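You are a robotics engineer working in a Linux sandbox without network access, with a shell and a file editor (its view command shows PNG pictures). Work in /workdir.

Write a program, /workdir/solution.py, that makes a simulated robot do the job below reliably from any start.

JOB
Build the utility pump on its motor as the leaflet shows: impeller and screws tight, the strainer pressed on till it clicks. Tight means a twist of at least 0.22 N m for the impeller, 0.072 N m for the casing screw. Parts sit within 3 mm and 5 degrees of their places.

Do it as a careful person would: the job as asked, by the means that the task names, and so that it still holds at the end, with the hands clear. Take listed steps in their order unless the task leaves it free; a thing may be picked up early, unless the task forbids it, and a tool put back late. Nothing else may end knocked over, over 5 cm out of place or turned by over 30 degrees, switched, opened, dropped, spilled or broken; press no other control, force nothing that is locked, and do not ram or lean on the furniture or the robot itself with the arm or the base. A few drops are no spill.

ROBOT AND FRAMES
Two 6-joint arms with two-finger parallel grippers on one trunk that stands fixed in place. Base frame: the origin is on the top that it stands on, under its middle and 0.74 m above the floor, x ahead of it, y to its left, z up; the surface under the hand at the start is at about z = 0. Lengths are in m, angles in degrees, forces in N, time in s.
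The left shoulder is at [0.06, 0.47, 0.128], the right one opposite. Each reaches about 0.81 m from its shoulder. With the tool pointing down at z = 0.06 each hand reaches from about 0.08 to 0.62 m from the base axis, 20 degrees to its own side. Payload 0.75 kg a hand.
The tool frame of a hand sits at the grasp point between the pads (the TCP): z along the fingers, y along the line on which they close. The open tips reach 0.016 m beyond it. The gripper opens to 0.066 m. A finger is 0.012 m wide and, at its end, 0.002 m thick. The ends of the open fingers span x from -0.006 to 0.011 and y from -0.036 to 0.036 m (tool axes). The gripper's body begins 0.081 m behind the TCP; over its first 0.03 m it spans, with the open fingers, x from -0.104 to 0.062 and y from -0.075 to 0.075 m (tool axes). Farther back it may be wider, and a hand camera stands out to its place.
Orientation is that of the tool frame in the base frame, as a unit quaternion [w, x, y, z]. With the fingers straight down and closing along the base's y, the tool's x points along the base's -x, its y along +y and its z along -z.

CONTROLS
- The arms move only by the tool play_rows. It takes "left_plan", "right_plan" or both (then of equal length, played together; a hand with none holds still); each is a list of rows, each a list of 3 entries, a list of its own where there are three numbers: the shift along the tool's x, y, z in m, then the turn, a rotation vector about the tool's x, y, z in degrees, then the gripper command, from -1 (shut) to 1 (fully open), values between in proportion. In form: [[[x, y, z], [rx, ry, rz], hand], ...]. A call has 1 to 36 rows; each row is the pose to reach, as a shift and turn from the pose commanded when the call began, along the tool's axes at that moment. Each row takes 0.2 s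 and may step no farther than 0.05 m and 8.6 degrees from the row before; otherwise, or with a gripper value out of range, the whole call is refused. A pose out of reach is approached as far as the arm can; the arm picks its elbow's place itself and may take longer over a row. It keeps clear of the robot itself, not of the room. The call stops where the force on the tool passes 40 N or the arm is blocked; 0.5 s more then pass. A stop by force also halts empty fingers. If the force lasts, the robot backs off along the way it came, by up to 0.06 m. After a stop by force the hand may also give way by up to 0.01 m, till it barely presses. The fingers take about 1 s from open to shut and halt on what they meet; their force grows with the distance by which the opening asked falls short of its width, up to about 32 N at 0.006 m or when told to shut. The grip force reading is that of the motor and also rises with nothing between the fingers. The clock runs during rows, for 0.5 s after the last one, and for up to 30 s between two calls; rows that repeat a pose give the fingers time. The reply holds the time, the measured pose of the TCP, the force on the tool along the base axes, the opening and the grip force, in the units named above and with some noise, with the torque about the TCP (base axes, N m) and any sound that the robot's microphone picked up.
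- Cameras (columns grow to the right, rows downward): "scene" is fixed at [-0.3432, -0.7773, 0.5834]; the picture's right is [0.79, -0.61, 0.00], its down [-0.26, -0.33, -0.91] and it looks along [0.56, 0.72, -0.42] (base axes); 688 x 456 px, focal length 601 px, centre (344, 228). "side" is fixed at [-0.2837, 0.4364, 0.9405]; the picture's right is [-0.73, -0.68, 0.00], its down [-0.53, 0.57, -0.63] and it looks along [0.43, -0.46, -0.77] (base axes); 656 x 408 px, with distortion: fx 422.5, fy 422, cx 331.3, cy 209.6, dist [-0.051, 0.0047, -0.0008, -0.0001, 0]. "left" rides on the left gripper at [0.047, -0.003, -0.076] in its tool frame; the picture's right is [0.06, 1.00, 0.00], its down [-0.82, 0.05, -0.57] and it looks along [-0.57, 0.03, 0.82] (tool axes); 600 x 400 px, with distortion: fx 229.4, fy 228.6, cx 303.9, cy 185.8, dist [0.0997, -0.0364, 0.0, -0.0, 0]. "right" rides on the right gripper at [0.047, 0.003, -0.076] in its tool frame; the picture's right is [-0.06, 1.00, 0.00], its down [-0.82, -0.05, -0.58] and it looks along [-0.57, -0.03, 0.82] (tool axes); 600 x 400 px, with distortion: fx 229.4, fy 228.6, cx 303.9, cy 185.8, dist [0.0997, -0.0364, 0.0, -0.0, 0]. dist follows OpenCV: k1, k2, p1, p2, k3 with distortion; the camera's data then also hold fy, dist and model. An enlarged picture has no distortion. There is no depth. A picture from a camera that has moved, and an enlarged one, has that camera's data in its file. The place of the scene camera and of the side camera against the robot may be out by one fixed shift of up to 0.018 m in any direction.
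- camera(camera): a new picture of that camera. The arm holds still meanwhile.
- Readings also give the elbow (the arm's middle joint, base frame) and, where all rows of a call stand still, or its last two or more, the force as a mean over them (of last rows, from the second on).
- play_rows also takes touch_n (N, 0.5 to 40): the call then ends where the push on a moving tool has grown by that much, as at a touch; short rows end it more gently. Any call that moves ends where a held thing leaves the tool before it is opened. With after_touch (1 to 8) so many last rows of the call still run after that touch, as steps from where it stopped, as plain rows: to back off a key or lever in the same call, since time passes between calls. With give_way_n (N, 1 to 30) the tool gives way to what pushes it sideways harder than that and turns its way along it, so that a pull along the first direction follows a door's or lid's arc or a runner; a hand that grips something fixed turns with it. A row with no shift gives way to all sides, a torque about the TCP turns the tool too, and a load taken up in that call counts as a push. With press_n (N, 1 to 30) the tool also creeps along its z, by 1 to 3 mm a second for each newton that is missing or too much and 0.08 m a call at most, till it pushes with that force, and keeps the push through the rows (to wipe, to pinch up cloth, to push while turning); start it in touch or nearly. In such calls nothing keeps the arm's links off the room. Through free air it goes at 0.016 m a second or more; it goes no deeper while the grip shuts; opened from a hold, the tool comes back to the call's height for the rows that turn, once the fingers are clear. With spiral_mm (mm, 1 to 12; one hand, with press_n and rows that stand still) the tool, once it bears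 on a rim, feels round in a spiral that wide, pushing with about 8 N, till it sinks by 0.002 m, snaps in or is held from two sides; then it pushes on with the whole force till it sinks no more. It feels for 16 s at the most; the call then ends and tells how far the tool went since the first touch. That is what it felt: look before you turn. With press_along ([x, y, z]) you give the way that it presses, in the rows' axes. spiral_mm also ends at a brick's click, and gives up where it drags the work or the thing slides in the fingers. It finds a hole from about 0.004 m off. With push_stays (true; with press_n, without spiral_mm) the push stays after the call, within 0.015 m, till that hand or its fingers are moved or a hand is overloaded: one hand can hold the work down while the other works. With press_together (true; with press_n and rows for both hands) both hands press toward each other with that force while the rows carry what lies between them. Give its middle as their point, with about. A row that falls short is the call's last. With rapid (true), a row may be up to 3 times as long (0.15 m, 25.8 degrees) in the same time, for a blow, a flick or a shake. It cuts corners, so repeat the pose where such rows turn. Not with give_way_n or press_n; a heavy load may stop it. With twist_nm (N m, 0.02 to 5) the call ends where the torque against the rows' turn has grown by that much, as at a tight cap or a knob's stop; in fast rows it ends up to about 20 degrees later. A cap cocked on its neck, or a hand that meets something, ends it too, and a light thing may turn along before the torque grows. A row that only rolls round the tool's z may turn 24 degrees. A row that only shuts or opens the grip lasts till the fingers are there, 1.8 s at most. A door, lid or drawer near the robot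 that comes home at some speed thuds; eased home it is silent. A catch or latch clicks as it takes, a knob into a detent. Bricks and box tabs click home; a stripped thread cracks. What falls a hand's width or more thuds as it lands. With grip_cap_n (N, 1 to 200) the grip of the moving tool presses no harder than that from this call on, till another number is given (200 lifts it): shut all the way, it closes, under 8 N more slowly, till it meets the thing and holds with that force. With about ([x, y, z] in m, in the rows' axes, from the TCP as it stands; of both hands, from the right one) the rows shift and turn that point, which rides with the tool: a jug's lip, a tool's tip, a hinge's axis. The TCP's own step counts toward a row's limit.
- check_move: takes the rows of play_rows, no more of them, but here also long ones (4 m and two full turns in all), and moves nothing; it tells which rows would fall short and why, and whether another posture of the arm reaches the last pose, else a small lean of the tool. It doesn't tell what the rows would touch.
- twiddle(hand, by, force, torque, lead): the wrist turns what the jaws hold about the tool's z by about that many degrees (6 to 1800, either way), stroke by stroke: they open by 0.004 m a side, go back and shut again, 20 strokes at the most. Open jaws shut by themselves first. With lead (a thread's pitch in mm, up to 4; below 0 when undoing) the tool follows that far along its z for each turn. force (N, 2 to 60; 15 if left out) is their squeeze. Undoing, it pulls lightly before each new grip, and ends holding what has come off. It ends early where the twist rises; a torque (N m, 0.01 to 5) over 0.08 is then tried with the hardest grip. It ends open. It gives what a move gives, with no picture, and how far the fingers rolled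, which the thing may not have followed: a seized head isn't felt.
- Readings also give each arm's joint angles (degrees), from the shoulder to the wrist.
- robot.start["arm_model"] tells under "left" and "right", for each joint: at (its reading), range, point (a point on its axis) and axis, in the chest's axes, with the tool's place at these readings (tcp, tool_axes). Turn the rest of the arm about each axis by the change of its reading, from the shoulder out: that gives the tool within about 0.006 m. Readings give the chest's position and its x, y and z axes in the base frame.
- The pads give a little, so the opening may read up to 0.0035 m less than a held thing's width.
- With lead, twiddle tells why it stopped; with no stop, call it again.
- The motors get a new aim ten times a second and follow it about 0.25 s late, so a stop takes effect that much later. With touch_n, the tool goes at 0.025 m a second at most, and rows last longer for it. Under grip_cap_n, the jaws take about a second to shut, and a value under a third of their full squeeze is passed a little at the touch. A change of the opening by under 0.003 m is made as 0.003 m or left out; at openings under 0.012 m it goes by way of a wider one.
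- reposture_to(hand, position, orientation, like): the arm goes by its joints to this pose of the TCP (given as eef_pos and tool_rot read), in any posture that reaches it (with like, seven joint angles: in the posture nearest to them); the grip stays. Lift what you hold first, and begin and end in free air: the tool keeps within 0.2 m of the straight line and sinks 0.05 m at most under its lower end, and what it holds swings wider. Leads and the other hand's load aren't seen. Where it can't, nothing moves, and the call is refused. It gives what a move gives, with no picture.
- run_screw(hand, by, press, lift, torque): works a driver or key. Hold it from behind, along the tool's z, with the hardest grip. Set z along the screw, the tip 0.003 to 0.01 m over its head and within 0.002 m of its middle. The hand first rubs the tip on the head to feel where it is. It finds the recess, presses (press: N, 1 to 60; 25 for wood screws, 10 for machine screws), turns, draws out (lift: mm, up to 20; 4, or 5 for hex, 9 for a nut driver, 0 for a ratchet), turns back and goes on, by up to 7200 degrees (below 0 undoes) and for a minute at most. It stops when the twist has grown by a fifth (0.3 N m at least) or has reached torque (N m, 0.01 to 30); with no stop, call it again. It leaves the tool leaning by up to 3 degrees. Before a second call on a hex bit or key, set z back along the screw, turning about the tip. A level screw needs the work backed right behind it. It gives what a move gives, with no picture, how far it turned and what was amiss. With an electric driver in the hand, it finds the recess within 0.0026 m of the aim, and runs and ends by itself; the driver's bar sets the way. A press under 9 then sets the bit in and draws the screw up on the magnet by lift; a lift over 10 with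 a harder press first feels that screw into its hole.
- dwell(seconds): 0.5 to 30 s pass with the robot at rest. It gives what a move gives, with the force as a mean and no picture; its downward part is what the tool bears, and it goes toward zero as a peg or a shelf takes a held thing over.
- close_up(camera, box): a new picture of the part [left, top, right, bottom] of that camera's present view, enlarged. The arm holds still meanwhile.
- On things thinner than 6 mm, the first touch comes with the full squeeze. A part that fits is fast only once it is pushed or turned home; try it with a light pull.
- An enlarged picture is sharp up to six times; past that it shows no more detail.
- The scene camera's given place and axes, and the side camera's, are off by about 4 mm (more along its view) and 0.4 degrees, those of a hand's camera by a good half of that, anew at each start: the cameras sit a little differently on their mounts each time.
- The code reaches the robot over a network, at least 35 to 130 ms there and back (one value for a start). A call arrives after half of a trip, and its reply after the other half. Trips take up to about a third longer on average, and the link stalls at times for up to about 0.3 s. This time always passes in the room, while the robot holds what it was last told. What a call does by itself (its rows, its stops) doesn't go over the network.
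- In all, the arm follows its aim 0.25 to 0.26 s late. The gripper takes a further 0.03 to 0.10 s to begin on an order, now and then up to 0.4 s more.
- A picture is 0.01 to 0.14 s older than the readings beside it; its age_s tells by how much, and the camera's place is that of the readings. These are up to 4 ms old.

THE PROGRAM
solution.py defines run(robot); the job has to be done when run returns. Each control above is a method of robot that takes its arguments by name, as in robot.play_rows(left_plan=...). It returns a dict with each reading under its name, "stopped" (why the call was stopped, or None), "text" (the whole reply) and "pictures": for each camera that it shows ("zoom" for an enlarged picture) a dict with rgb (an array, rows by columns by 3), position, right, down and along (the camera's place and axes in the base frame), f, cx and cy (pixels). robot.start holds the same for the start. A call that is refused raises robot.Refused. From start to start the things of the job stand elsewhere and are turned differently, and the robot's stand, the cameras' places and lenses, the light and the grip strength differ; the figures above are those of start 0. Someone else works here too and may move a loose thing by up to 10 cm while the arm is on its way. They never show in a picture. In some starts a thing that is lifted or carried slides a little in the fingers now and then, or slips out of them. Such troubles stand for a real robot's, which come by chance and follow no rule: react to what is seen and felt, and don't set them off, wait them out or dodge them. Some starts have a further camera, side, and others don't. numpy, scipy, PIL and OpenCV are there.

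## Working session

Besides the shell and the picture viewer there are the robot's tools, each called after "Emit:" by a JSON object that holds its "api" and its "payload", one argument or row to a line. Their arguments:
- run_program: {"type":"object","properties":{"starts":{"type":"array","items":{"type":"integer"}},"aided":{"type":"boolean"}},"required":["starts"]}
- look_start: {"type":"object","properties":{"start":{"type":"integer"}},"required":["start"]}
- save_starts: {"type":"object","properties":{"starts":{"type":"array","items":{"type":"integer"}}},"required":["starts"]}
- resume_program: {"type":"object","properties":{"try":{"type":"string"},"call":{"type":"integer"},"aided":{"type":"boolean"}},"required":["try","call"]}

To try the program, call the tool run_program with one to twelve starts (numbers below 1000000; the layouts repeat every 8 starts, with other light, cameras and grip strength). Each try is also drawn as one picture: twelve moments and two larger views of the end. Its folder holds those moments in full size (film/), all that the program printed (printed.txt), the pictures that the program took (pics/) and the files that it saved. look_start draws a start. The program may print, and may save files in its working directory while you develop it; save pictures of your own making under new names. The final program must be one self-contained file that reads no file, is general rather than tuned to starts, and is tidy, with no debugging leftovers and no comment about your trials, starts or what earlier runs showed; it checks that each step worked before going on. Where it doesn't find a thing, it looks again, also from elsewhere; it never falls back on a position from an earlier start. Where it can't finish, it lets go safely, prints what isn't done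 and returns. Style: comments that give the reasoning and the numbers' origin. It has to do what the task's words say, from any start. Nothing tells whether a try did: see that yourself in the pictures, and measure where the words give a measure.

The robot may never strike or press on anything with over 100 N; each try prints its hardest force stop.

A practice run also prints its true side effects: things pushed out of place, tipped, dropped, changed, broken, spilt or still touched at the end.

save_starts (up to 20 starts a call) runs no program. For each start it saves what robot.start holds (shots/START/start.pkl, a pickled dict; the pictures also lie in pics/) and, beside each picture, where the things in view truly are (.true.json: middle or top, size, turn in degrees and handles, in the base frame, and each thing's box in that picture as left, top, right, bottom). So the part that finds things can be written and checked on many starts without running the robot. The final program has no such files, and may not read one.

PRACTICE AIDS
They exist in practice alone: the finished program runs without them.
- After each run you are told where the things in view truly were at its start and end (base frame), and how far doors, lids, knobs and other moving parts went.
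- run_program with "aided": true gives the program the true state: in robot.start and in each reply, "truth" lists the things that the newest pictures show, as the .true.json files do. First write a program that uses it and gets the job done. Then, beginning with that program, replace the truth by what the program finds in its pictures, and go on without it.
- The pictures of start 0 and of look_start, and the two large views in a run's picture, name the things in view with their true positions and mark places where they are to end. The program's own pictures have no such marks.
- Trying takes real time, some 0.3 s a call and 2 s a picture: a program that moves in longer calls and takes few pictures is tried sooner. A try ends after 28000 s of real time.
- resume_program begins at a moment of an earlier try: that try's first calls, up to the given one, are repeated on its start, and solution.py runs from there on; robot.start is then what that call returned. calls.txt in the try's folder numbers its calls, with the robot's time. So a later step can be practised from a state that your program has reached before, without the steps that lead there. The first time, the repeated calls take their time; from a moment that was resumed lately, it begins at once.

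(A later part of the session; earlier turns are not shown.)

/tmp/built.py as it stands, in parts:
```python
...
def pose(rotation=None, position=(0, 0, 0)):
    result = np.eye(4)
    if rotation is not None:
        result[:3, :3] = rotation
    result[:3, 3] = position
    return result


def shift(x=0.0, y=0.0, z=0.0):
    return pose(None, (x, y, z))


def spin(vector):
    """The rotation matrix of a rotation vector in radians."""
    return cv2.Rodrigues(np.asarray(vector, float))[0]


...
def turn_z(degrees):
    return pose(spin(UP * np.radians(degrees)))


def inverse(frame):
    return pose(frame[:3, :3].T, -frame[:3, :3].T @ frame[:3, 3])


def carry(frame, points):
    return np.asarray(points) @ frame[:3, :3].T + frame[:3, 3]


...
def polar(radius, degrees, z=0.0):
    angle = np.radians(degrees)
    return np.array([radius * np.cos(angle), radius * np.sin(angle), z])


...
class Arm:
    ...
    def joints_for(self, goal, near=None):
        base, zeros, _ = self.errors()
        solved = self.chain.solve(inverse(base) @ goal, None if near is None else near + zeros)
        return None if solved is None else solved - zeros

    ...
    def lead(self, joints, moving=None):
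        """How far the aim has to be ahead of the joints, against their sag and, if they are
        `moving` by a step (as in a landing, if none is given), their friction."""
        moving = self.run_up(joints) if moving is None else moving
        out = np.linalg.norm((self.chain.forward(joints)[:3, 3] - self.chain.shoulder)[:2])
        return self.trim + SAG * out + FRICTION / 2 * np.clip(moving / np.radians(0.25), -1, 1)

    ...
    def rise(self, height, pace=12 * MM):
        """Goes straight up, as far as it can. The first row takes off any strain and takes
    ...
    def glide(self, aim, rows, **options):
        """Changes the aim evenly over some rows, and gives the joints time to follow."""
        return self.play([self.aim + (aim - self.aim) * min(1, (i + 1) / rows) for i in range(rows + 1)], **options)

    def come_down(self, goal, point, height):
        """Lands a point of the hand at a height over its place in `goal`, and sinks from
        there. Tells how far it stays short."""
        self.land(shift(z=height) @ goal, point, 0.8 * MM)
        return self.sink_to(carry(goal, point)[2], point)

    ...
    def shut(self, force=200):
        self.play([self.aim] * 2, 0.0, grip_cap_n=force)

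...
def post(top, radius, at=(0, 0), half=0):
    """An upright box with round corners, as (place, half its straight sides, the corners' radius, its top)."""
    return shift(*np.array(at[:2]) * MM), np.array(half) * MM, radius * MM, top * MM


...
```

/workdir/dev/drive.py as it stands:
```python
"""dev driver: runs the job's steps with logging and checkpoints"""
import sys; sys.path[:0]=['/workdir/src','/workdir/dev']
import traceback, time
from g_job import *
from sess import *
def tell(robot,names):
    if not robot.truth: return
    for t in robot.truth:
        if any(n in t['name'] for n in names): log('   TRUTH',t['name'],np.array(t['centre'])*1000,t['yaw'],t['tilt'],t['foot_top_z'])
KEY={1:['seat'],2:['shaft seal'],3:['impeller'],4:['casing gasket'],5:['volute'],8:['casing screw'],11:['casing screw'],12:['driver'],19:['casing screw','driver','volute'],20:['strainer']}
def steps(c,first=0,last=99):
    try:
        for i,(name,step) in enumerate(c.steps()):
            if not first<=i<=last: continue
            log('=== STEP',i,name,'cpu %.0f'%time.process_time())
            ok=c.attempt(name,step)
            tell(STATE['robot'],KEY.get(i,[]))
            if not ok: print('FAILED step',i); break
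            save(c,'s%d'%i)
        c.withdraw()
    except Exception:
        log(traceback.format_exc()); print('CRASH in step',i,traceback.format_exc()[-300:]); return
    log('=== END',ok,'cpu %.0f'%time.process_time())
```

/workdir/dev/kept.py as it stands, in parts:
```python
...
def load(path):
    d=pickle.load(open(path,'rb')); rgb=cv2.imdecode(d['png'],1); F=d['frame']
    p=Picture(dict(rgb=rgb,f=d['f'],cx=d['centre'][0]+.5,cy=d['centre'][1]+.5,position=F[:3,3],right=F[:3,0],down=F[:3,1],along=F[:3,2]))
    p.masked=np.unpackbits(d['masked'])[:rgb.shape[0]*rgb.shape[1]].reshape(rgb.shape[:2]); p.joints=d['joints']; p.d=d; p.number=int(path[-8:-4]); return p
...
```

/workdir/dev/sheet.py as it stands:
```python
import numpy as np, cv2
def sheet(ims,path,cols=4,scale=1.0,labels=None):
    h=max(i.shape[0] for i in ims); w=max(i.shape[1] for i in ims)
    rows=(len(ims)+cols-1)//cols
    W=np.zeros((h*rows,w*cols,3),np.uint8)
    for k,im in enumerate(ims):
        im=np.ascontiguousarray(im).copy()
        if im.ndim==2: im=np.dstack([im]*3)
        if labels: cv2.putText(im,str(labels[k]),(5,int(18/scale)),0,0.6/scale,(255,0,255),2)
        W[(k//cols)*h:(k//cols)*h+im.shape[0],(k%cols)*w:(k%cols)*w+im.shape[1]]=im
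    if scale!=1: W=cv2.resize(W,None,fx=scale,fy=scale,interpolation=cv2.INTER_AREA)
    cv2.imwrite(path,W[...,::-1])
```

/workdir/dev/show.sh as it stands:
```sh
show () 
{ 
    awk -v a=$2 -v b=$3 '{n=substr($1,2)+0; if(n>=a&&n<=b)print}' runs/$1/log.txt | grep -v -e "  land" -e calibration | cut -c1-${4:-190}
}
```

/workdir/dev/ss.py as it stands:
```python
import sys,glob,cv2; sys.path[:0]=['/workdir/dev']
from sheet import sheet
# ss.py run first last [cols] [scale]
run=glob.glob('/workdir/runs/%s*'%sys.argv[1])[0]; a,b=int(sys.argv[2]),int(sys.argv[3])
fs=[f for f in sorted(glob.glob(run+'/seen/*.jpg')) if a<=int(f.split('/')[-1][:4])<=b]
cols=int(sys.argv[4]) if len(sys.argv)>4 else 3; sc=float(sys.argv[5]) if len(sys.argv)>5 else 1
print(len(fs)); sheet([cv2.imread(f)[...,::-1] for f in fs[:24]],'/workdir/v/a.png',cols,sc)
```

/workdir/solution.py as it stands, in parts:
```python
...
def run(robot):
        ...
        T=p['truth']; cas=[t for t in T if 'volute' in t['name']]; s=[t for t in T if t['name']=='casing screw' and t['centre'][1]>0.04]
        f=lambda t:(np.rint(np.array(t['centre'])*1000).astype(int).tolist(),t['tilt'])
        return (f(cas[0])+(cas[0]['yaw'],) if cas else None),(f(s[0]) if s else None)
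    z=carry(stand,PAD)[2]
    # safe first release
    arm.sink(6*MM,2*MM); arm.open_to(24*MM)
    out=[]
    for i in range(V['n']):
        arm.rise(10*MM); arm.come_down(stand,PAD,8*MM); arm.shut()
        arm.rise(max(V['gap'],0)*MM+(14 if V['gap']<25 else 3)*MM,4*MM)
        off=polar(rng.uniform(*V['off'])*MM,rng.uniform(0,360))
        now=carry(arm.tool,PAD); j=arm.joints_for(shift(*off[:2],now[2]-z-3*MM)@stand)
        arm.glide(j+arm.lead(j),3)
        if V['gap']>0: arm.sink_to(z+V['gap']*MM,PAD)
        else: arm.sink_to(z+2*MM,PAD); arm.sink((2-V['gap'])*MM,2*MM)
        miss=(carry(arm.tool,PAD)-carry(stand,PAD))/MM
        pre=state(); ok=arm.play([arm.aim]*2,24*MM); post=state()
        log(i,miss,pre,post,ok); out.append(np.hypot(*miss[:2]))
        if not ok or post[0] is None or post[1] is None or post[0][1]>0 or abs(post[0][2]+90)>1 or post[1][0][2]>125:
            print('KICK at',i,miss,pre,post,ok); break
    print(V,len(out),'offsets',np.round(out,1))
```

Emit:
{"api": "resume_program", "payload": {
  "try": "063_start72",
  "call": 487,
  "aided": true
}}

```text
start 72: the program ran to its end; ended at 675 s after 75 calls; force stops 0; side effects: up volute is still touched; picture: runs/067_start72/film.png
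truly, at the start (base frame, m): seal seat middle [0.115, 0.262, 0.005], turned -109.0 degrees; shaft seal middle [0.004, 0.246, 0.006], turned -70.0 degrees; casing gasket middle [0.201, 0.363, 0.016], turned -90.0 degrees; volute casing middle [0.29, -0.226, 0.025], turned -85.0 degrees; impeller middle [0.11, 0.167, 0.006], turned -81.0 degrees; casing screw middle [0.072, -0.126, 0.029], turned -109.0 degrees; casing screw middle [0.059, -0.163, 0.029], turned -109.0 degrees; casing screw middle [0.046, -0.201, 0.029], turned -109.0 degrees; inlet strainer middle [0.256, -0.388, 0.012], turned -78.0 degrees; leaflet middle [0.408, 0.126, 0.133], turned -85.0 degrees; gasket rest middle [0.201, 0.363, 0.007], turned -90.0 degrees; screw holder middle [0.059, -0.163, 0.012], turned -109.0 degrees; stubby screwdriver middle [0.038, -0.299, 0.054], turned 97.0 degrees; driver holder middle [0.04, -0.302, 0.018], turned -73.0 degrees
truly, at the end (base frame, m): casing gasket middle [0.176, 0.029, 0.102], turned -159.0 degrees; volute casing middle [0.184, 0.019, 0.13], turned -90.0 degrees; impeller middle [0.176, 0.03, 0.127], turned 68.0 degrees; casing screw middle [0.072, -0.126, 0.029], turned -109.0 degrees; casing screw middle [0.142, 0.079, 0.124], turned -106.0 degrees; inlet strainer middle [0.256, -0.388, 0.012], turned -78.0 degrees; leaflet middle [0.408, 0.126, 0.133], turned -85.0 degrees; gasket rest middle [0.201, 0.363, 0.007], turned -90.0 degrees; screw holder middle [0.059, -0.163, 0.012], turned -109.0 degrees; stubby screwdriver middle [0.038, -0.299, 0.054], turned 97.0 degrees; driver holder middle [0.04, -0.302, 0.018], turned -73.0 degrees
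KICK at 5 [-0.52  0.16 -0.65] (([184, 18, 129], 0, -90.0), ([142, 79, 124], 0)) (([184, 19, 130], 1, -90.0), ([142, 79, 124], 0)) True
{'gap': 3.5, 'off': [1, 2.5], 'n': 40, 'seed': 1} 6 offsets [1.3 1.3 1.1 2.3 0.9 0.5]
```

```bash
cd /workdir; grep -v "  land" runs/067_start72/log.txt | cut -c1-200
```

```text
[430 612s] 0 [-1.23 -0.55  3.22] (([185, 18, 129], 0, -89.0), ([141, 78, 128], 1)) (([185, 18, 129], 0, -89.0), ([142, 79, 124], 0)) True
[443 626s] 1 [-1.1   0.62  3.04] (([185, 18, 129], 0, -89.0), ([141, 79, 126], 0)) (([185, 18, 129], 0, -89.0), ([142, 79, 124], 0)) True
[454 639s] 2 [-1.07  0.35  3.81] (([185, 19, 129], 0, -90.0), ([141, 79, 128], 0)) (([185, 19, 129], 0, -90.0), ([142, 79, 124], 0)) True
[467 652s] 3 [-1.87  1.42  3.89] (([185, 19, 129], 0, -89.0), ([140, 80, 128], 0)) (([185, 19, 129], 0, -89.0), ([142, 79, 124], 0)) True
[478 663s] 4 [-0.59  0.71 -0.94] (([184, 18, 129], 0, -90.0), ([142, 79, 124], 0)) (([184, 18, 129], 0, -90.0), ([142, 79, 124], 0)) True
[489 675s] 5 [-0.52  0.16 -0.65] (([184, 18, 129], 0, -90.0), ([142, 79, 124], 0)) (([184, 19, 130], 1, -90.0), ([142, 79, 124], 0)) True
```

```bash
cd /workdir; python3 - <<'E'
s=open('solution.py').read()
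s=s.replace("arm.rise(10*MM); arm.come_down(stand,PAD,8*MM); arm.shut()\n","""arm.rise(10*MM); about=shift(*carry(stand,PAD)); arm.come_down(about@turn_z(-14)@inverse(about)@stand,PAD,8*MM); arm.shut()
        j=arm.joints_for(stand); arm.glide(j+arm.lead(j,j-arm.joints),3)
""")
s=s.replace("miss=(carry(arm.tool,PAD)-carry(stand,PAD))/MM","miss=(carry(arm.tool,PAD)-carry(stand,PAD))/MM")
open('solution.py','w').write(s)
E
echo '{"gap":3.5,"off":[2.5,4],"n":40,"seed":2}' > dev/var.json
```

```text
(no output)
```

Emit:
{"api": "resume_program", "payload": {
  "try": "063_start72",
  "call": 487,
  "aided": true
}}

```text
start 72: the program ran to its end; ended at 1037 s after 397 calls; force stops 0; side effects: none; picture: runs/068_start72/film.png
truly, at the start (base frame, m): seal seat middle [0.115, 0.262, 0.005], turned -109.0 degrees; shaft seal middle [0.004, 0.246, 0.006], turned -70.0 degrees; casing gasket middle [0.201, 0.363, 0.016], turned -90.0 degrees; volute casing middle [0.29, -0.226, 0.025], turned -85.0 degrees; impeller middle [0.11, 0.167, 0.006], turned -81.0 degrees; casing screw middle [0.072, -0.126, 0.029], turned -109.0 degrees; casing screw middle [0.059, -0.163, 0.029], turned -109.0 degrees; casing screw middle [0.046, -0.201, 0.029], turned -109.0 degrees; inlet strainer middle [0.256, -0.388, 0.012], turned -78.0 degrees; leaflet middle [0.408, 0.126, 0.133], turned -85.0 degrees; gasket rest middle [0.201, 0.363, 0.007], turned -90.0 degrees; screw holder middle [0.059, -0.163, 0.012], turned -109.0 degrees; stubby screwdriver middle [0.038, -0.299, 0.054], turned 97.0 degrees; driver holder middle [0.04, -0.302, 0.018], turned -73.0 degrees
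truly, at the end (base frame, m): casing gasket middle [0.176, 0.031, 0.103], turned -162.0 degrees; volute casing middle [0.185, 0.019, 0.13], turned -89.0 degrees; impeller middle [0.176, 0.03, 0.127], turned 68.0 degrees; casing screw middle [0.072, -0.126, 0.029], turned -109.0 degrees; casing screw middle [0.142, 0.079, 0.124], turned 64.0 degrees; inlet strainer middle [0.256, -0.388, 0.012], turned -78.0 degrees; leaflet middle [0.408, 0.126, 0.133], turned -85.0 degrees; gasket rest middle [0.201, 0.363, 0.007], turned -90.0 degrees; screw holder middle [0.059, -0.163, 0.012], turned -109.0 degrees; stubby screwdriver middle [0.038, -0.299, 0.054], turned 97.0 degrees; driver holder middle [0.04, -0.302, 0.018], turned -73.0 degrees
KICK at 28 [-1.85 -2.67  3.38] (([185, 18, 130], 1, -88.0), ([140, 77, 128], 1)) (([185, 19, 130], 1, -89.0), ([142, 79, 124], 0)) True
{'gap': 3.5, 'off': [2.5, 4], 'n': 40, 'seed': 2} 29 offsets [1.4 2.4 2.8 1.1 2.6 2.5 2.6 3.  2.7 2.8 2.  3.6 1.4 2.8 1.4 1.3 3.  1.3 2.3 2.7 3.4 2.9 3.2 2.8 1.6 2.6 3.  1.  3.2]
```

```bash
cd /workdir; grep -v "  land" runs/068_start72/log.txt | cut -c1-200 | tail -22
```

```text
[521 713s] 7 [-2.16 -2.04  3.48] (([185, 18, 129], 0, -89.0), ([139, 78, 127], 0)) (([184, 19, 129], 0, -90.0), ([142, 79, 124], 0)) True
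[533 727s] 8 [ 0.04 -2.74  0.23] (([184, 18, 129], 0, -89.0), ([140, 78, 125], 3)) (([184, 18, 129], 0, -89.0), ([142, 79, 124], 0)) True
[549 745s] 9 [-0.42  2.78  3.8 ] (([184, 19, 130], 1, -91.0), ([142, 81, 127], 4)) (([184, 19, 129], 0, -91.0), ([142, 79, 124], 0)) True
[564 761s] 10 [-1.98  0.12  2.99] (([184, 19, 129], 0, -90.0), ([140, 80, 127], 0)) (([184, 19, 129], 0, -90.0), ([142, 79, 124], 0)) True
[579 778s] 11 [-2.32 -2.76  3.86] (([185, 18, 129], 0, -88.0), ([139, 77, 128], 0)) (([185, 19, 129], 0, -89.0), ([142, 79, 124], 0)) True
[592 793s] 12 [-1.1  -0.81  3.54] (([185, 18, 129], 0, -89.0), ([141, 77, 128], 0)) (([185, 18, 129], 0, -90.0), ([142, 79, 124], 0)) True
[604 806s] 13 [-1.37 -2.4   2.48] (([185, 18, 129], 0, -89.0), ([140, 77, 126], 1)) (([185, 19, 129], 0, -90.0), ([142, 79, 124], 0)) True
[617 820s] 14 [0.06 1.41 3.08] (([184, 19, 129], 0, -91.0), ([142, 81, 128], 1)) (([184, 19, 129], 0, -91.0), ([142, 79, 124], 0)) True
[629 834s] 15 [-0.81 -1.02  3.9 ] (([184, 18, 129], 0, -90.0), ([141, 79, 127], 0)) (([184, 18, 129], 0, -90.0), ([142, 79, 124], 0)) True
[642 848s] 16 [ 1.29 -2.69  3.85] (([184, 19, 129], 0, -91.0), ([142, 82, 136], 4)) (([184, 19, 129], 0, -91.0), ([142, 79, 124], 0)) True
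[655 862s] 17 [-0.91  0.99  4.1 ] (([184, 19, 129], 0, -90.0), ([141, 81, 128], 1)) (([184, 19, 129], 0, -90.0), ([142, 79, 124], 0)) True
[666 874s] 18 [-2.03 -1.04  2.86] (([184, 19, 129], 0, -89.0), ([140, 78, 127], 0)) (([184, 19, 129], 0, -89.0), ([142, 79, 124], 0)) True
[679 888s] 19 [-2.37  1.19  3.58] (([184, 19, 129], 0, -90.0), ([140, 80, 128], 0)) (([184, 19, 129], 0, -89.0), ([142, 79, 124], 0)) True
[692 902s] 20 [-2.5  -2.34  3.85] (([185, 18, 129], 0, -89.0), ([139, 77, 127], 0)) (([185, 18, 129], 0, -89.0), ([142, 79, 124], 0)) True
[710 924s] 21 [-2.86  0.22  2.06] (([184, 18, 129], 0, -89.0), ([139, 78, 126], 2)) (([185, 19, 129], 0, -90.0), ([142, 79, 124], 0)) True
[725 940s] 22 [-1.58  2.83  3.98] (([184, 19, 129], 0, -89.0), ([140, 80, 130], 4)) (([184, 19, 129], 0, -89.0), ([142, 79, 124], 0)) True
[740 956s] 23 [0.35 2.83 3.37] (([184, 19, 129], 0, -92.0), ([142, 81, 128], 3)) (([184, 19, 129], 0, -91.0), ([142, 79, 124], 0)) True
[757 978s] 24 [-0.8   1.41  3.72] (([184, 19, 129], 0, -90.0), ([141, 81, 127], 2)) (([184, 19, 129], 0, -90.0), ([142, 79, 124], 0)) True
[772 994s] 25 [-2.54  0.64  3.96] (([184, 19, 129], 0, -89.0), ([139, 79, 128], 0)) (([184, 19, 129], 0, -90.0), ([142, 79, 124], 0)) True
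[786 1010s] 26 [-1.58 -2.54  3.06] (([185, 18, 129], 0, -89.0), ([140, 77, 128], 0)) (([185, 18, 129], 0, -89.0), ([142, 79, 124], 0)) True
[797 1022s] 27 [-0.88 -0.38  3.37] (([184, 19, 129], 0, -90.0), ([140, 80, 127], 0)) (([184, 19, 129], 0, -90.0), ([142, 79, 124], 0)) True
[811 1036s] 28 [-1.85 -2.67  3.38] (([185, 18, 130], 1, -88.0), ([140, 77, 128], 1)) (([185, 19, 130], 1, -89.0), ([142, 79, 124], 0)) True
```

```bash
cd /workdir; python3 - <<'E'
s=open('solution.py').read()
s=s.replace("j=arm.joints_for(shift(*off[:2],now[2]-z-3*MM)@stand)","j=arm.joints_for(shift(*off[:2],now[2]-z-3*MM)@about@pose(spin(polar(np.radians(rng.uniform(0,V['tilt'])),rng.uniform(0,360))))@inverse(about)@stand)")
s=s.replace("post[0][1]>0 or abs(post[0][2]+90)>1 or","post[0][1]>1 or abs(post[0][2]+90)>2 or")
s=s.replace("out.append(np.hypot(*miss[:2]))","out.append('%.1f/%s'%(np.hypot(*miss[:2]),pre[1] and pre[1][0][2]-124-round(miss[2])))")
s=s.replace("np.round(out,1))","' '.join(out))")
open('solution.py','w').write(s)
E
echo '{"gap":21,"off":[0.5,3],"n":60,"seed":3,"tilt":2.5}' > dev/var.json
```

```text
(no output)
```

Emit:
{"api": "resume_program", "payload": {
  "try": "063_start72",
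  "call": 487,
  "aided": true
}}

```text
start 72: the program ran to its end; ended at 842 s after 208 calls; force stops 0; side effects: none; picture: runs/069_start72/film.png
truly, at the start (base frame, m): seal seat middle [0.115, 0.262, 0.005], turned -109.0 degrees; shaft seal middle [0.004, 0.246, 0.006], turned -70.0 degrees; casing gasket middle [0.201, 0.363, 0.016], turned -90.0 degrees; volute casing middle [0.29, -0.226, 0.025], turned -85.0 degrees; impeller middle [0.11, 0.167, 0.006], turned -81.0 degrees; casing screw middle [0.072, -0.126, 0.029], turned -109.0 degrees; casing screw middle [0.059, -0.163, 0.029], turned -109.0 degrees; casing screw middle [0.046, -0.201, 0.029], turned -109.0 degrees; inlet strainer middle [0.256, -0.388, 0.012], turned -78.0 degrees; leaflet middle [0.408, 0.126, 0.133], turned -85.0 degrees; gasket rest middle [0.201, 0.363, 0.007], turned -90.0 degrees; screw holder middle [0.059, -0.163, 0.012], turned -109.0 degrees; stubby screwdriver middle [0.038, -0.299, 0.054], turned 97.0 degrees; driver holder middle [0.04, -0.302, 0.018], turned -73.0 degrees
truly, at the end (base frame, m): casing gasket middle [0.176, 0.03, 0.102], turned -164.0 degrees; volute casing middle [0.184, 0.018, 0.129], turned -90.0 degrees; impeller middle [0.176, 0.03, 0.127], turned 68.0 degrees; casing screw middle [0.072, -0.126, 0.029], turned -109.0 degrees; casing screw middle [0.135, 0.081, 0.164], turned -75.0 degrees; inlet strainer middle [0.256, -0.388, 0.012], turned -78.0 degrees; leaflet middle [0.408, 0.126, 0.133], turned -85.0 degrees; gasket rest middle [0.201, 0.363, 0.007], turned -90.0 degrees; screw holder middle [0.059, -0.163, 0.012], turned -109.0 degrees; stubby screwdriver middle [0.038, -0.299, 0.054],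 turned 97.0 degrees; driver holder middle [0.04, -0.302, 0.018], turned -73.0 degrees
KICK at 13 [-6.29  3.34 39.43] (([184, 19, 131], 2, -90.0), ([135, 82, 164], 2)) (([184, 18, 129], 0, -90.0), ([135, 81, 164], 0)) True
{'gap': 21, 'off': [0.5, 3], 'n': 60, 'seed': 3, 'tilt': 2.5} 14 offsets 1.8/0 3.0/0 1.5/0 1.7/1 2.5/0 2.7/0 2.6/0 2.5/1 1.0/0 2.3/0 2.4/0 2.9/0 3.2/0 7.1/1
```

```bash
cd /workdir; source dev/show.sh; show 063_start71 340 424 150 | grep -v "    locate" ; echo; show 063_start75 345 445 170 | grep -v -e "    locate" -e identify; python3 dev/ss.py 063_start71 372 398 4 0.55
```

```text
[342 437s] held casing 0.63 [ 2.66  0.06 54.03] [0.8  0.23] open 37.4
[342 437s] line up [-0.39 -0.06  9.37]
[343 439s]   push 0 [-0.48 -0.42  2.87] [ 5.7 20.3  3.7]
[344 440s]   push 0 [-0.48  0.55  1.63] [ 5.1 17.1  2.7]
[345 442s]   push 5 [-0.59 -0.57  1.03] [-0.7 -2.1 -3.6]
[346 443s]   push 10 [-0.59 -0.57  0.83] [-1.9 -8.9 -2.5]
[347 444s]   push 15 [-0.64 -0.47  0.83] [1.3 2.9 8. ]
[354 450s] on motor casing 0.56 [-0.41  0.14  0.9 ] [ 0.79 -0.11 -0.4 ] high 1.6
[354 450s] CHECKPOINT s5 call 354
[354 450s] === STEP 6 put the first screw in cpu 32
[360 457s] approach screw right lean 8 turn -2
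[366 463s] shut 7.7 [-0.15  1.89  0.04] [0.   0.29 4.95]
[368 466s] held screw 0.21 [11.19  0.16 57.21] [-9.27  0.13] open 7.7
[371 470s] held screw 0.24 [10.34  0.89 57.24] [-8.22 -0.77] open 7.7
[371 470s] line up [-1.32 -0.93 46.44]
[373 473s] held screw 0.40 [16.88  0.97 56.05] [-16.36  -0.91] open 7.7
[373 473s] line up [-2.68 -6.68 17.26]
[375 476s] held screw 0.31 [21.54  1.28 54.46] [-22.37  -1.33] open 7.7
[375 476s] line up [-1.77 -4.61  8.05]
[381 486s] held screw 0.33 [27.42  2.22 51.5 ] [-29.44  -2.41] open 7.7
[381 486s] line up [-2.47 -6.14  9.35]
[383 488s] held screw 0.30 [33.35  3.07 47.92] [-36.59  -3.45] open 7.7
[383 488s] line up [-2.52 -6.41  7.82]
[388 494s] TROUBLE put the first screw in the screw doesn't show in the fingers as it should
[393 499s] TROUBLE put the first screw in the screw doesn't show in the fingers as it should
[398 505s] held screw 0.20 [29.5  -0.51 50.04] [-32.45   0.67] open 7.7
[398 505s] TROUBLE put the first screw in the hole for the screw doesn't show
[406 514s] held screw 0.28 [26.78 -1.36 53.03] [-28.87   1.79] open 7.7
[406 514s] line up [-1.    3.08 40.84]
[408 516s] held screw 0.32 [20.67 -1.17 55.94] [-21.48   1.48] open 7.7
[408 516s] line up [-1.59  8.93 16.02]
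[410 519s] held screw 0.39 [25.15 -1.   53.6 ] [-27.22   1.35] open 7.7
[410 519s] line up [ 0.6  -4.92  7.13]
[417 530s] held screw 0.40 [30.57 -1.11 50.2 ] [-33.6    1.72] open 7.7
[417 530s] line up [ 1.43 -9.44  7.48]
[423 540s] held screw 0.30 [38.46 -1.83 47.04] [-40.76   2.7 ] open 7.7
[423 540s] line up [ 0.77 -6.23  4.39]
[424 543s] TROUBLE put the first screw in something holds the right hand back

[345 418s]   push 0 [-0.56 -0.31  9.03] [ 1.1 -1.5  3.1]
[346 419s]   push 0 [-0.56  0.06  4.23] [ 0.3 -0.1  4. ]
[347 421s]   push 0 [-0.62 -0.55  1.11] [ 0.3 -1.1  3.1]
[348 422s]   push 0 [-0.62 -0.56  1.01] [ 0.93 -1.19  4.71]
[349 424s]   push 5 [-1.18 -0.55  0.39] [ 0.6 -4.4  9.7]
[350 425s]   push 10 [-1.18 -0.55  0.39] [ 0.6 -2.9 13.4]
[356 430s] on motor gasket 0.84 [-0.43  0.1  -0.45] [-1.2  -0.37 -0.  ] high 0.6
[356 430s] CHECKPOINT s4 call 356
[356 430s] === STEP 5 fit the casing cpu 30
[360 437s] approach casing right lean 0 turn -2
[369 450s] shut 38.0 [0.27 0.99 1.73] [1.62 1.94 5.04]
[372 453s] play_rows ['stopped in row 5 (right hand): the held thing left the tool; the commanded pose is now the measured one']
[372 453s] STOPPED [ 15.84  41.06 -63.01   0.43  19.83  29.46] [-0.5 -2.1 -1.7]
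[372 453s] TROUBLE fit the casing the right arm was stopped on its way
[381 463s] on motor casing 0.13 [ 0.58 -0.55  3.2 ] [-1.88  2.41 20.92] high 5.9
[389 476s] approach casing right lean 0 turn 18
[396 485s] shut 37.7 [-0.19  0.03  1.02] [1.9  0.45 3.71]
[400 489s] held casing 0.52 [ 3.01  0.16 53.15] [ 0.93 -0.16] open 37.7
[400 489s] line up [ 1.34 -0.35 53.88]
[404 495s] held casing 0.53 [ 2.96  0.18 53.14] [ 0.98 -0.22] open 37.7
[404 495s] line up [-0.04  0.34 32.  ]
[408 501s] held casing 0.55 [ 2.97  0.18 53.12] [ 0.96 -0.22] open 37.7
[408 501s] line up [ 0.14  0.52 12.46]
[409 502s]   push 0 [-0.17  1.14  9.57] [ 5.4 16.8  4.6]
[410 504s]   push 0 [-0.7  -0.09  2.04] [ 7.2 20.8  2.5]
[411 505s]   push 0 [-0.61  0.44  0.86] [ 6.2 20.2  3.9]
[412 506s]   push 5 [-0.6  -0.15  0.55] [ 3.9 12.8  4.3]
[413 508s]   push 10 [-0.8  -0.23  0.15] [ 4.7 16.9  8.5]
[414 509s]   push 15 [-1.98 -1.25 -0.19] [2.8 7.9 8.8]
[421 517s] on motor casing 0.57 [-0.31 -0.34  0.1 ] [0.26 0.06 2.88] high 0.3
[421 517s] TROUBLE fit the casing the casing doesn't show on the motor as it should
[429 528s] on motor casing 0.60 [-0.31 -0.64 -0.01] [0.11 0.35 2.74] high 0.3
[431 532s] approach casing left lean 0 turn -3
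[440 545s] shut 37.7 [-1.25 -0.17  0.21] [ 2.   -2.88  5.85]
[443 548s] play_rows ['stopped in row 2 (left hand): the held thing left the tool; the commanded pose is now the measured one']
[443 548s] STOPPED [ 0.43 -2.12 -0.67 -0.2  -0.16 -0.05] [ 0.6 -3.7  1.8]
[443 548s] TROUBLE fit the casing the left arm was stopped on its way
19
```

View /workdir/v/a.png

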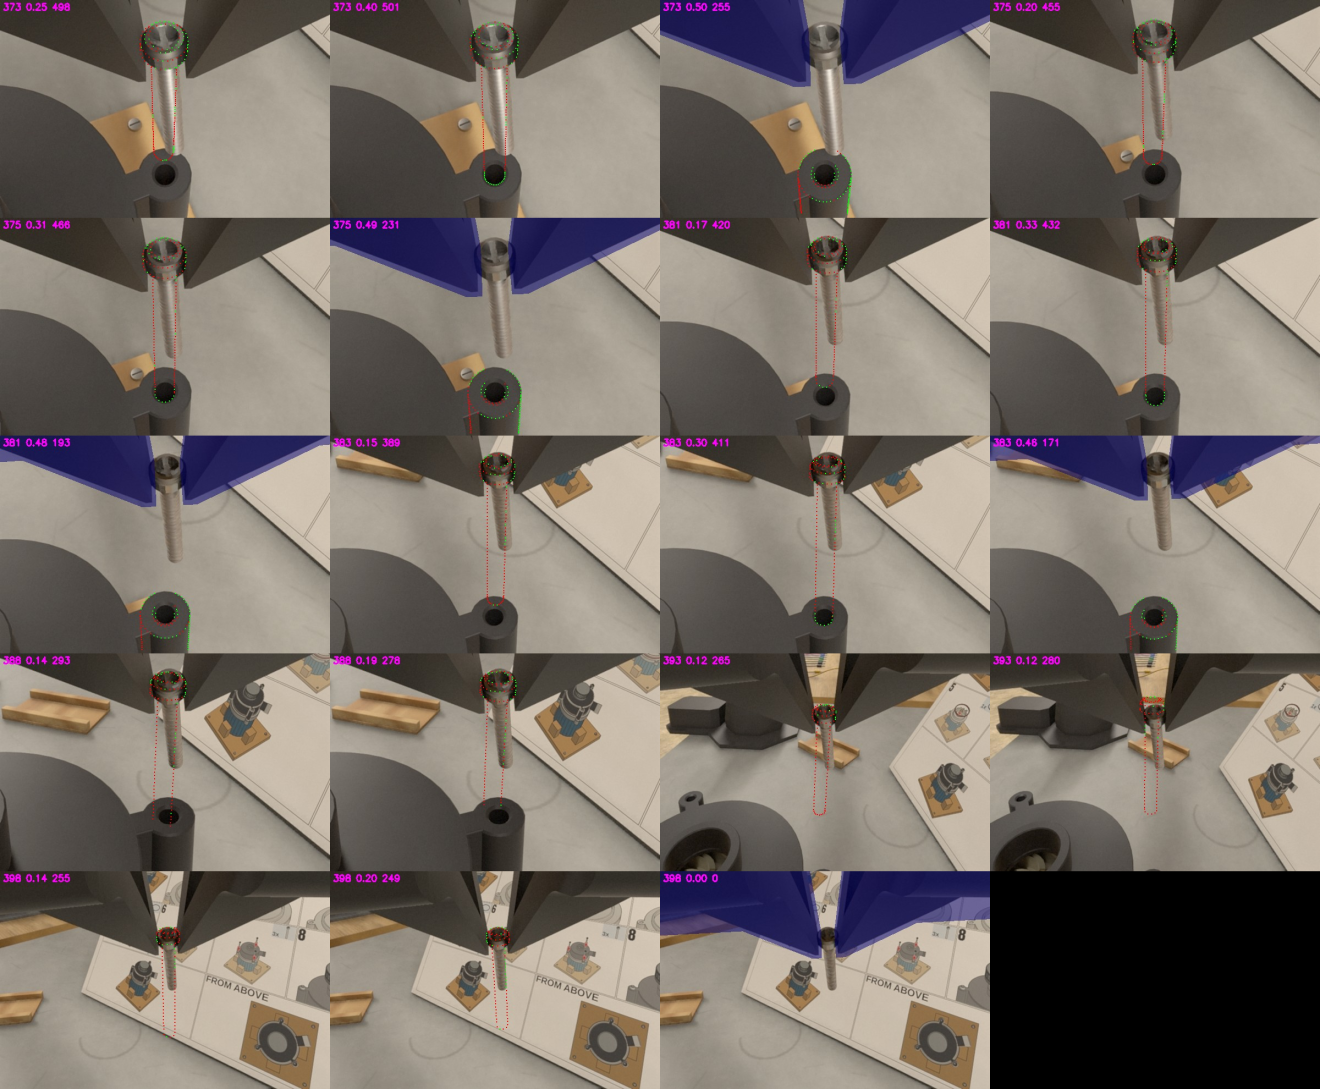

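```bash
cd /workdir; cp solution.py dev/x_stress.py; cat > solution.py <<'E'
import sys; sys.path[:0]=['/workdir/src','/workdir/dev']
import numpy as np, json, cv2
from scipy.spatial.transform import Rotation as R
def run(robot):
    V=json.load(open('/workdir/dev/var.json'))
    r=robot.start
    for n,(w,d,k) in enumerate(V):
        if w is not None:
            q=r['right_tool_rot']; M=R.from_quat(q[1:]+q[:1]).as_matrix(); s=M.T@np.array(d)/1000
            r=robot.play_rows(right_plan=[[(s*a).tolist(),[0,0,0],max(-1,2*w/66-1)] for a in (.5,1)],**k)
        p=robot.close_up(camera='right',box=[214,50,394,170])
        cv2.imwrite('/workdir/v/rel_%d.png'%n,p['pictures']['zoom']['rgb'][::-1,::-1,::-1])
        print(w,d,k,np.round(np.array(r['right_eef_pos'])*1000,1),r['right_ft_force'],r['stopped'],'thud' in r['text'],[(t['centre'],t['tilt'],t['yaw']) for t in p.get('truth',[]) if 'casing' in t['name'] and 'gasket' not in t['name'] and t['centre'][1]>0])
E
cp solution.py dev/x_rel.py; echo '[[null,0,0],[24,[0,0,0],{}],[24,[0,0,15],{}],[24,[0,0,25],{}]]' > dev/var.json
```

```text
(no output)
```

Emit:
{"api": "resume_program", "payload": {
  "try": "063_start79",
  "call": 406,
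  "aided": true
}}

```text
start 79: the program ran to its end; ended at 511 s after 7 calls; force stops 1, the hardest at 84 N; side effects: up volute on the floor; picture: runs/070_start79/film.png
truly, at the start (base frame, m): seal seat middle [0.036, 0.229, 0.005], turned -107.0 degrees; shaft seal middle [-0.038, 0.166, 0.006], turned -94.0 degrees; casing gasket middle [0.231, 0.377, 0.016], turned -128.0 degrees; volute casing middle [0.281, -0.207, 0.025], turned -89.0 degrees; impeller middle [0.257, 0.225, 0.006], turned -76.0 degrees; casing screw middle [0.017, -0.115, 0.029], turned -76.0 degrees; casing screw middle [0.027, -0.154, 0.029], turned -76.0 degrees; casing screw middle [0.037, -0.193, 0.029], turned -76.0 degrees; inlet strainer middle [0.228, -0.396, 0.012], turned -61.0 degrees; leaflet middle [0.476, 0.14, 0.133], turned -79.0 degrees; gasket rest middle [0.231, 0.377, 0.007], turned -128.0 degrees; screw holder middle [0.027, -0.154, 0.012], turned -76.0 degrees; stubby screwdriver middle [0.05, -0.284, 0.054], turned 83.0 degrees; driver holder middle [0.052, -0.287, 0.018], turned -87.0 degrees
truly, at the end (base frame, m): seal seat middle [0.176, 0.03, 0.105], turned -85.0 degrees; shaft seal middle [0.176, 0.03, 0.116], turned -73.0 degrees; casing gasket middle [0.176, 0.03, 0.103], turned -180.0 degrees; volute casing middle [0.581, 1.631, -0.714], turned 97.0 degrees; impeller middle [0.176, 0.03, 0.127], turned 41.0 degrees; casing screw middle [0.017, -0.115, 0.029], turned -76.0 degrees; casing screw middle [0.027, -0.154, 0.029], turned -76.0 degrees; inlet strainer middle [0.228, -0.396, 0.012], turned -61.0 degrees; leaflet middle [0.476, 0.14, 0.133], turned -79.0 degrees; gasket rest middle [0.231, 0.377, 0.007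], turned -128.0 degrees; screw holder middle [0.027, -0.154, 0.012], turned -76.0 degrees; stubby screwdriver middle [0.05, -0.284, 0.054], turned 83.0 degrees; driver holder middle [0.052, -0.287, 0.018], turned -87.0 degrees
None 0 0 [233.4  35.1 162.7] [6.4, 14.9, 2.7] None False [([0.184, 0.018, 0.129], 1, -90.0), ([0.235, 0.029, 0.128], 0, -100.0)]
24 [0, 0, 0] {} [259.6  27.6 174.9] [-3.3, -8.8, -2.1] stopped in row 1 (right hand): the force on the tool passed its limit at 84 N (the readings are from after the stop); the commanded pose is now the measured one False [([-0.534, 0.786, -0.097], 18, -161.0), ([-1.48, 0.818, -0.354], 82, 116.0)]
24 [0, 0, 15] {} [262.7  27.  192. ] [-6.1, -15.1, -5.9] None True [([0.64, 1.597, -0.681], 140, -9.0), ([-2.574, 1.686, -0.586], 48, -89.0)]
24 [0, 0, 25] {} [262.8  26.7 217.1] [-7.3, -16.6, -6.2] None False [([0.581, 1.632, -0.715], 179, 97.0), ([-2.731, 1.756, -0.734], 87, -4.0)]
```

```bash
cd /workdir; echo '[[0,[0,0,0],{"grip_cap_n":16}],[0,[0,0,0],{"grip_cap_n":8}],[0,[0,0,0],{"grip_cap_n":5}],[0,[0,0,0],{"grip_cap_n":3}],[0,[0,0,0],{"grip_cap_n":1}],[0,[0,0,0],{}],[24,[0,0,0],{}]]' > dev/var.json
```

```text
(no output)
```

Emit:
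{"api": "resume_program", "payload": {
  "try": "063_start79",
  "call": 406,
  "aided": true
}}

```text
start 79: the program ran to its end; ended at 515 s after 14 calls; force stops 0; side effects: none; picture: runs/071_start79/film.png
truly, at the start (base frame, m): seal seat middle [0.036, 0.229, 0.005], turned -107.0 degrees; shaft seal middle [-0.038, 0.166, 0.006], turned -94.0 degrees; casing gasket middle [0.231, 0.377, 0.016], turned -128.0 degrees; volute casing middle [0.281, -0.207, 0.025], turned -89.0 degrees; impeller middle [0.257, 0.225, 0.006], turned -76.0 degrees; casing screw middle [0.017, -0.115, 0.029], turned -76.0 degrees; casing screw middle [0.027, -0.154, 0.029], turned -76.0 degrees; casing screw middle [0.037, -0.193, 0.029], turned -76.0 degrees; inlet strainer middle [0.228, -0.396, 0.012], turned -61.0 degrees; leaflet middle [0.476, 0.14, 0.133], turned -79.0 degrees; gasket rest middle [0.231, 0.377, 0.007], turned -128.0 degrees; screw holder middle [0.027, -0.154, 0.012], turned -76.0 degrees; stubby screwdriver middle [0.05, -0.284, 0.054], turned 83.0 degrees; driver holder middle [0.052, -0.287, 0.018], turned -87.0 degrees
truly, at the end (base frame, m): casing gasket middle [0.176, 0.03, 0.103], turned -179.0 degrees; volute casing middle [0.184, 0.018, 0.129], turned -90.0 degrees; impeller middle [0.176, 0.03, 0.127], turned 41.0 degrees; casing screw middle [0.017, -0.115, 0.029], turned -76.0 degrees; casing screw middle [0.027, -0.154, 0.029], turned -76.0 degrees; casing screw middle [0.236, 0.03, 0.124], turned -102.0 degrees; inlet strainer middle [0.228, -0.396, 0.012], turned -61.0 degrees; leaflet middle [0.476, 0.14, 0.133], turned -79.0 degrees; gasket rest middle [0.231, 0.377, 0.007], turned -128.0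 degrees; screw holder middle [0.027, -0.154, 0.012], turned -76.0 degrees; stubby screwdriver middle [0.05, -0.284, 0.054], turned 83.0 degrees; driver holder middle [0.052, -0.287, 0.018], turned -87.0 degrees
0 [0, 0, 0] {'grip_cap_n': 16} [233.5  34.9 162.6] [5.4, 13.8, 3.2] None False [([0.184, 0.018, 0.129], 1, -90.0), ([0.235, 0.029, 0.128], 0, -100.0)]
0 [0, 0, 0] {'grip_cap_n': 8} [233.7  34.8 162.7] [3.7, 8.7, -0.4] None False [([0.184, 0.018, 0.129], 1, -90.0), ([0.236, 0.029, 0.128], 0, -100.0)]
0 [0, 0, 0] {'grip_cap_n': 5} [233.1  35.  162.7] [4.2, 14.2, 2.7] None False [([0.184, 0.018, 0.129], 1, -90.0), ([0.235, 0.029, 0.128], 0, -100.0)]
0 [0, 0, 0] {'grip_cap_n': 3} [233.3  34.8 162.5] [5.8, 14.0, 3.5] None False [([0.184, 0.018, 0.129], 1, -90.0), ([0.235, 0.029, 0.128], 0, -100.0)]
0 [0, 0, 0] {'grip_cap_n': 1} [233.5  34.7 162.6] [2.9, 7.5, -0.3] None False [([0.184, 0.018, 0.129], 1, -90.0), ([0.235, 0.029, 0.128], 0, -100.0)]
0 [0, 0, 0] {} [233.4  34.7 162.7] [3.3, 7.2, -0.4] None False [([0.184, 0.018, 0.129], 1, -90.0), ([0.235, 0.029, 0.128], 0, -100.0)]
24 [0, 0, 0] {} [232.8  35.1 162.1] [4.5, 10.3, 0.7] None False [([0.184, 0.018, 0.129], 1, -90.0), ([0.236, 0.03, 0.124], 0, -102.0)]
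```

```bash
cd /workdir; python3 - <<'E'
import sys,cv2; sys.path.insert(0,'dev')
from sheet import sheet
sheet([cv2.imread('v/rel_%d.png'%i)[...,::-1] for i in (0,2,3,4,5,6)],'v/a.png',3,0.7)
E
```

```text
(no output)
```

View /workdir/v/a.png

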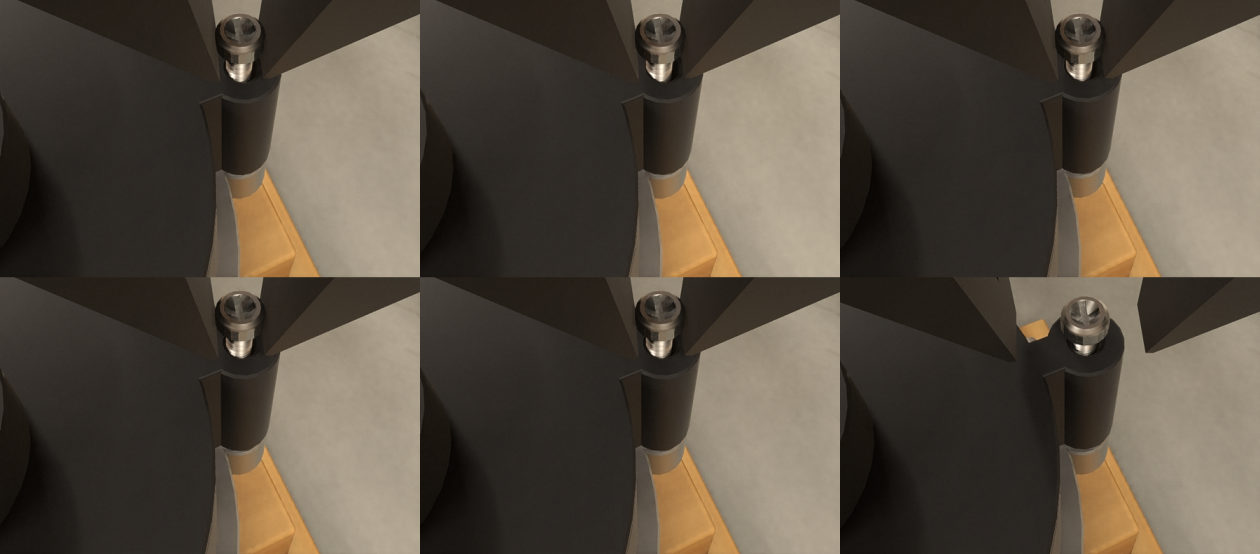

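```bash
cd /workdir; echo '[[0,[0,0,-3],{}],[0,[0,0,-3],{}],[0,[0,0,-1],{}],[0,[0,0,0],{}],[0,[0,0,0],{}],[0,[0,0,0],{}],[0,[0,0,0],{}],[24,[0,0,0],{}],[24,[0,0,0],{}]]' > dev/var.json
```

```text
(no output)
```

Emit:
{"api": "resume_program", "payload": {
  "try": "063_start79",
  "call": 406,
  "aided": true
}}

```text
start 79: the program ran to its end; ended at 518 s after 18 calls; force stops 0; side effects: none; picture: runs/072_start79/film.png
truly, at the start (base frame, m): seal seat middle [0.036, 0.229, 0.005], turned -107.0 degrees; shaft seal middle [-0.038, 0.166, 0.006], turned -94.0 degrees; casing gasket middle [0.231, 0.377, 0.016], turned -128.0 degrees; volute casing middle [0.281, -0.207, 0.025], turned -89.0 degrees; impeller middle [0.257, 0.225, 0.006], turned -76.0 degrees; casing screw middle [0.017, -0.115, 0.029], turned -76.0 degrees; casing screw middle [0.027, -0.154, 0.029], turned -76.0 degrees; casing screw middle [0.037, -0.193, 0.029], turned -76.0 degrees; inlet strainer middle [0.228, -0.396, 0.012], turned -61.0 degrees; leaflet middle [0.476, 0.14, 0.133], turned -79.0 degrees; gasket rest middle [0.231, 0.377, 0.007], turned -128.0 degrees; screw holder middle [0.027, -0.154, 0.012], turned -76.0 degrees; stubby screwdriver middle [0.05, -0.284, 0.054], turned 83.0 degrees; driver holder middle [0.052, -0.287, 0.018], turned -87.0 degrees
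truly, at the end (base frame, m): casing gasket middle [0.176, 0.03, 0.103], turned -179.0 degrees; volute casing middle [0.185, 0.018, 0.129], turned -90.0 degrees; impeller middle [0.176, 0.03, 0.127], turned 41.0 degrees; casing screw middle [0.017, -0.115, 0.029], turned -76.0 degrees; casing screw middle [0.027, -0.154, 0.029], turned -76.0 degrees; casing screw middle [0.236, 0.03, 0.124], turned -98.0 degrees; inlet strainer middle [0.228, -0.396, 0.012], turned -61.0 degrees; leaflet middle [0.476, 0.14, 0.133], turned -79.0 degrees; gasket rest middle [0.231, 0.377, 0.007], turned -128.0 degrees; screw holder middle [0.027, -0.154, 0.012], turned -76.0 degrees; stubby screwdriver middle [0.05, -0.284, 0.054], turned 83.0 degrees; driver holder middle [0.052, -0.287, 0.018], turned -87.0 degrees
0 [0, 0, -3] {} [233.5  35.3 160.7] [5.8, 13.3, 3.8] None False [([0.185, 0.018, 0.129], 1, -90.0), ([0.236, 0.03, 0.126], 2, -101.0)]
0 [0, 0, -3] {} [233.8  35.1 159.2] [5.1, 13.7, 5.2] None False [([0.185, 0.018, 0.129], 1, -90.0), ([0.236, 0.03, 0.124], 0, -100.0)]
0 [0, 0, -1] {} [233.8  35.1 159.2] [5.9, 13.8, 6.0] None False [([0.185, 0.018, 0.129], 1, -90.0), ([0.236, 0.03, 0.124], 0, -99.0)]
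0 [0, 0, 0] {} [233.8  35.1 159.3] [4.7, 11.6, 4.5] None False [([0.185, 0.018, 0.129], 1, -90.0), ([0.236, 0.03, 0.124], 0, -98.0)]
0 [0, 0, 0] {} [233.8  35.1 159.3] [5.2, 11.3, 4.4] None False [([0.185, 0.018, 0.129], 1, -90.0), ([0.236, 0.03, 0.124], 0, -98.0)]
0 [0, 0, 0] {} [233.8  35.1 159.3] [4.5, 10.4, 3.5] None False [([0.185, 0.018, 0.129], 1, -90.0), ([0.236, 0.03, 0.124], 0, -98.0)]
0 [0, 0, 0] {} [233.8  35.1 159.3] [3.9, 11.1, 2.8] None False [([0.185, 0.018, 0.129], 1, -90.0), ([0.236, 0.03, 0.124], 0, -98.0)]
24 [0, 0, 0] {} [233.2  35.2 159. ] [0.4, 2.3, -0.4] None False [([0.185, 0.018, 0.129], 1, -90.0), ([0.236, 0.03, 0.124], 0, -98.0)]
24 [0, 0, 0] {} [233.1  35.2 159. ] [1.4, 0.5, 0.3] None False [([0.185, 0.018, 0.129], 1, -90.0), ([0.236, 0.03, 0.124], 0, -98.0)]
```

```bash
cd /workdir; for d in runs/057_* runs/063_*; do grep -h -e "shut 7" -e "shut 8" $d/log.txt | sed 's/.*shut [0-9.]* //; s/\] \[.*//; s/\[//' ; done | python3 -c "
import sys,numpy as np
a=np.array([[float(v) for v in l.split()] for l in sys.stdin]); print(len(a),a.mean(0).round(2),a.std(0).round(2),np.sort(abs(a[:,1]))[-8:],np.sort(abs(a[:,0]))[-5:],np.sort(a[:,2])[[0,1,2,-3,-2,-1]])"; grep -h "on motor casing" runs/057_*/log.txt runs/063_*/log.txt | awk '{print $(NF-2)}' | tr -d ']' | tr '\n' ' '; echo; awk '{n=substr($1,2)+0; if(n>=360&&n<=368)print}' runs/063_start71/log.txt | cut -c1-130;  python3 dev/ss.py 063_start75 394 421 4 0.55
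```

```text
64 [0.08 0.5  0.91] [0.63 0.83 0.57] [1.46 1.52 1.53 1.58 1.67 1.83 1.89 1.96] [1.14 1.21 1.22 1.36 1.53] [-0.13 -0.1  -0.08  2.05  2.22  2.78]
-0.21 -0.45 -0.33 -0.3  -0.49 0.11 -1.54 -1.47 -0.08 -0.01 0.06 -0.37 0.06  0.04 -0.06 0.06 20.92 2.88 2.74 -124.82 0.43 -0.52  -0.31 -0.02 -0.47 -0.14 0.01 
[360 457s] approach screw right lean 8 turn -2
[361 457s]     locate 0.68 338 [-1.58 -0.8   1.7 ] [-0.95  0.81 -0.  ]
[362 460s]   land [ 0.01 -0.19  1.19] 0.19 [ 0.19  0.01 -0.29 -0.26 -0.01  0.18] [0.9 0.8 3.1]
[363 460s]     locate 0.67 321 [-0.29  0.14 -0.16] [0.18 0.64 0.  ]
[366 463s] shut 7.7 [-0.15  1.89  0.04] [0.   0.29 4.95]
[368 466s]     locate 0.21 574 [-0.53  0.25 -0.2 ] [0.1  0.71 0.  ]
[368 466s]     locate 0.22 567 [-3.83  0.68 -2.98] [ 0.95  5.06 -0.58]
[368 466s] held screw 0.21 [11.19  0.16 57.21] [-9.27  0.13] open 7.7
12
```

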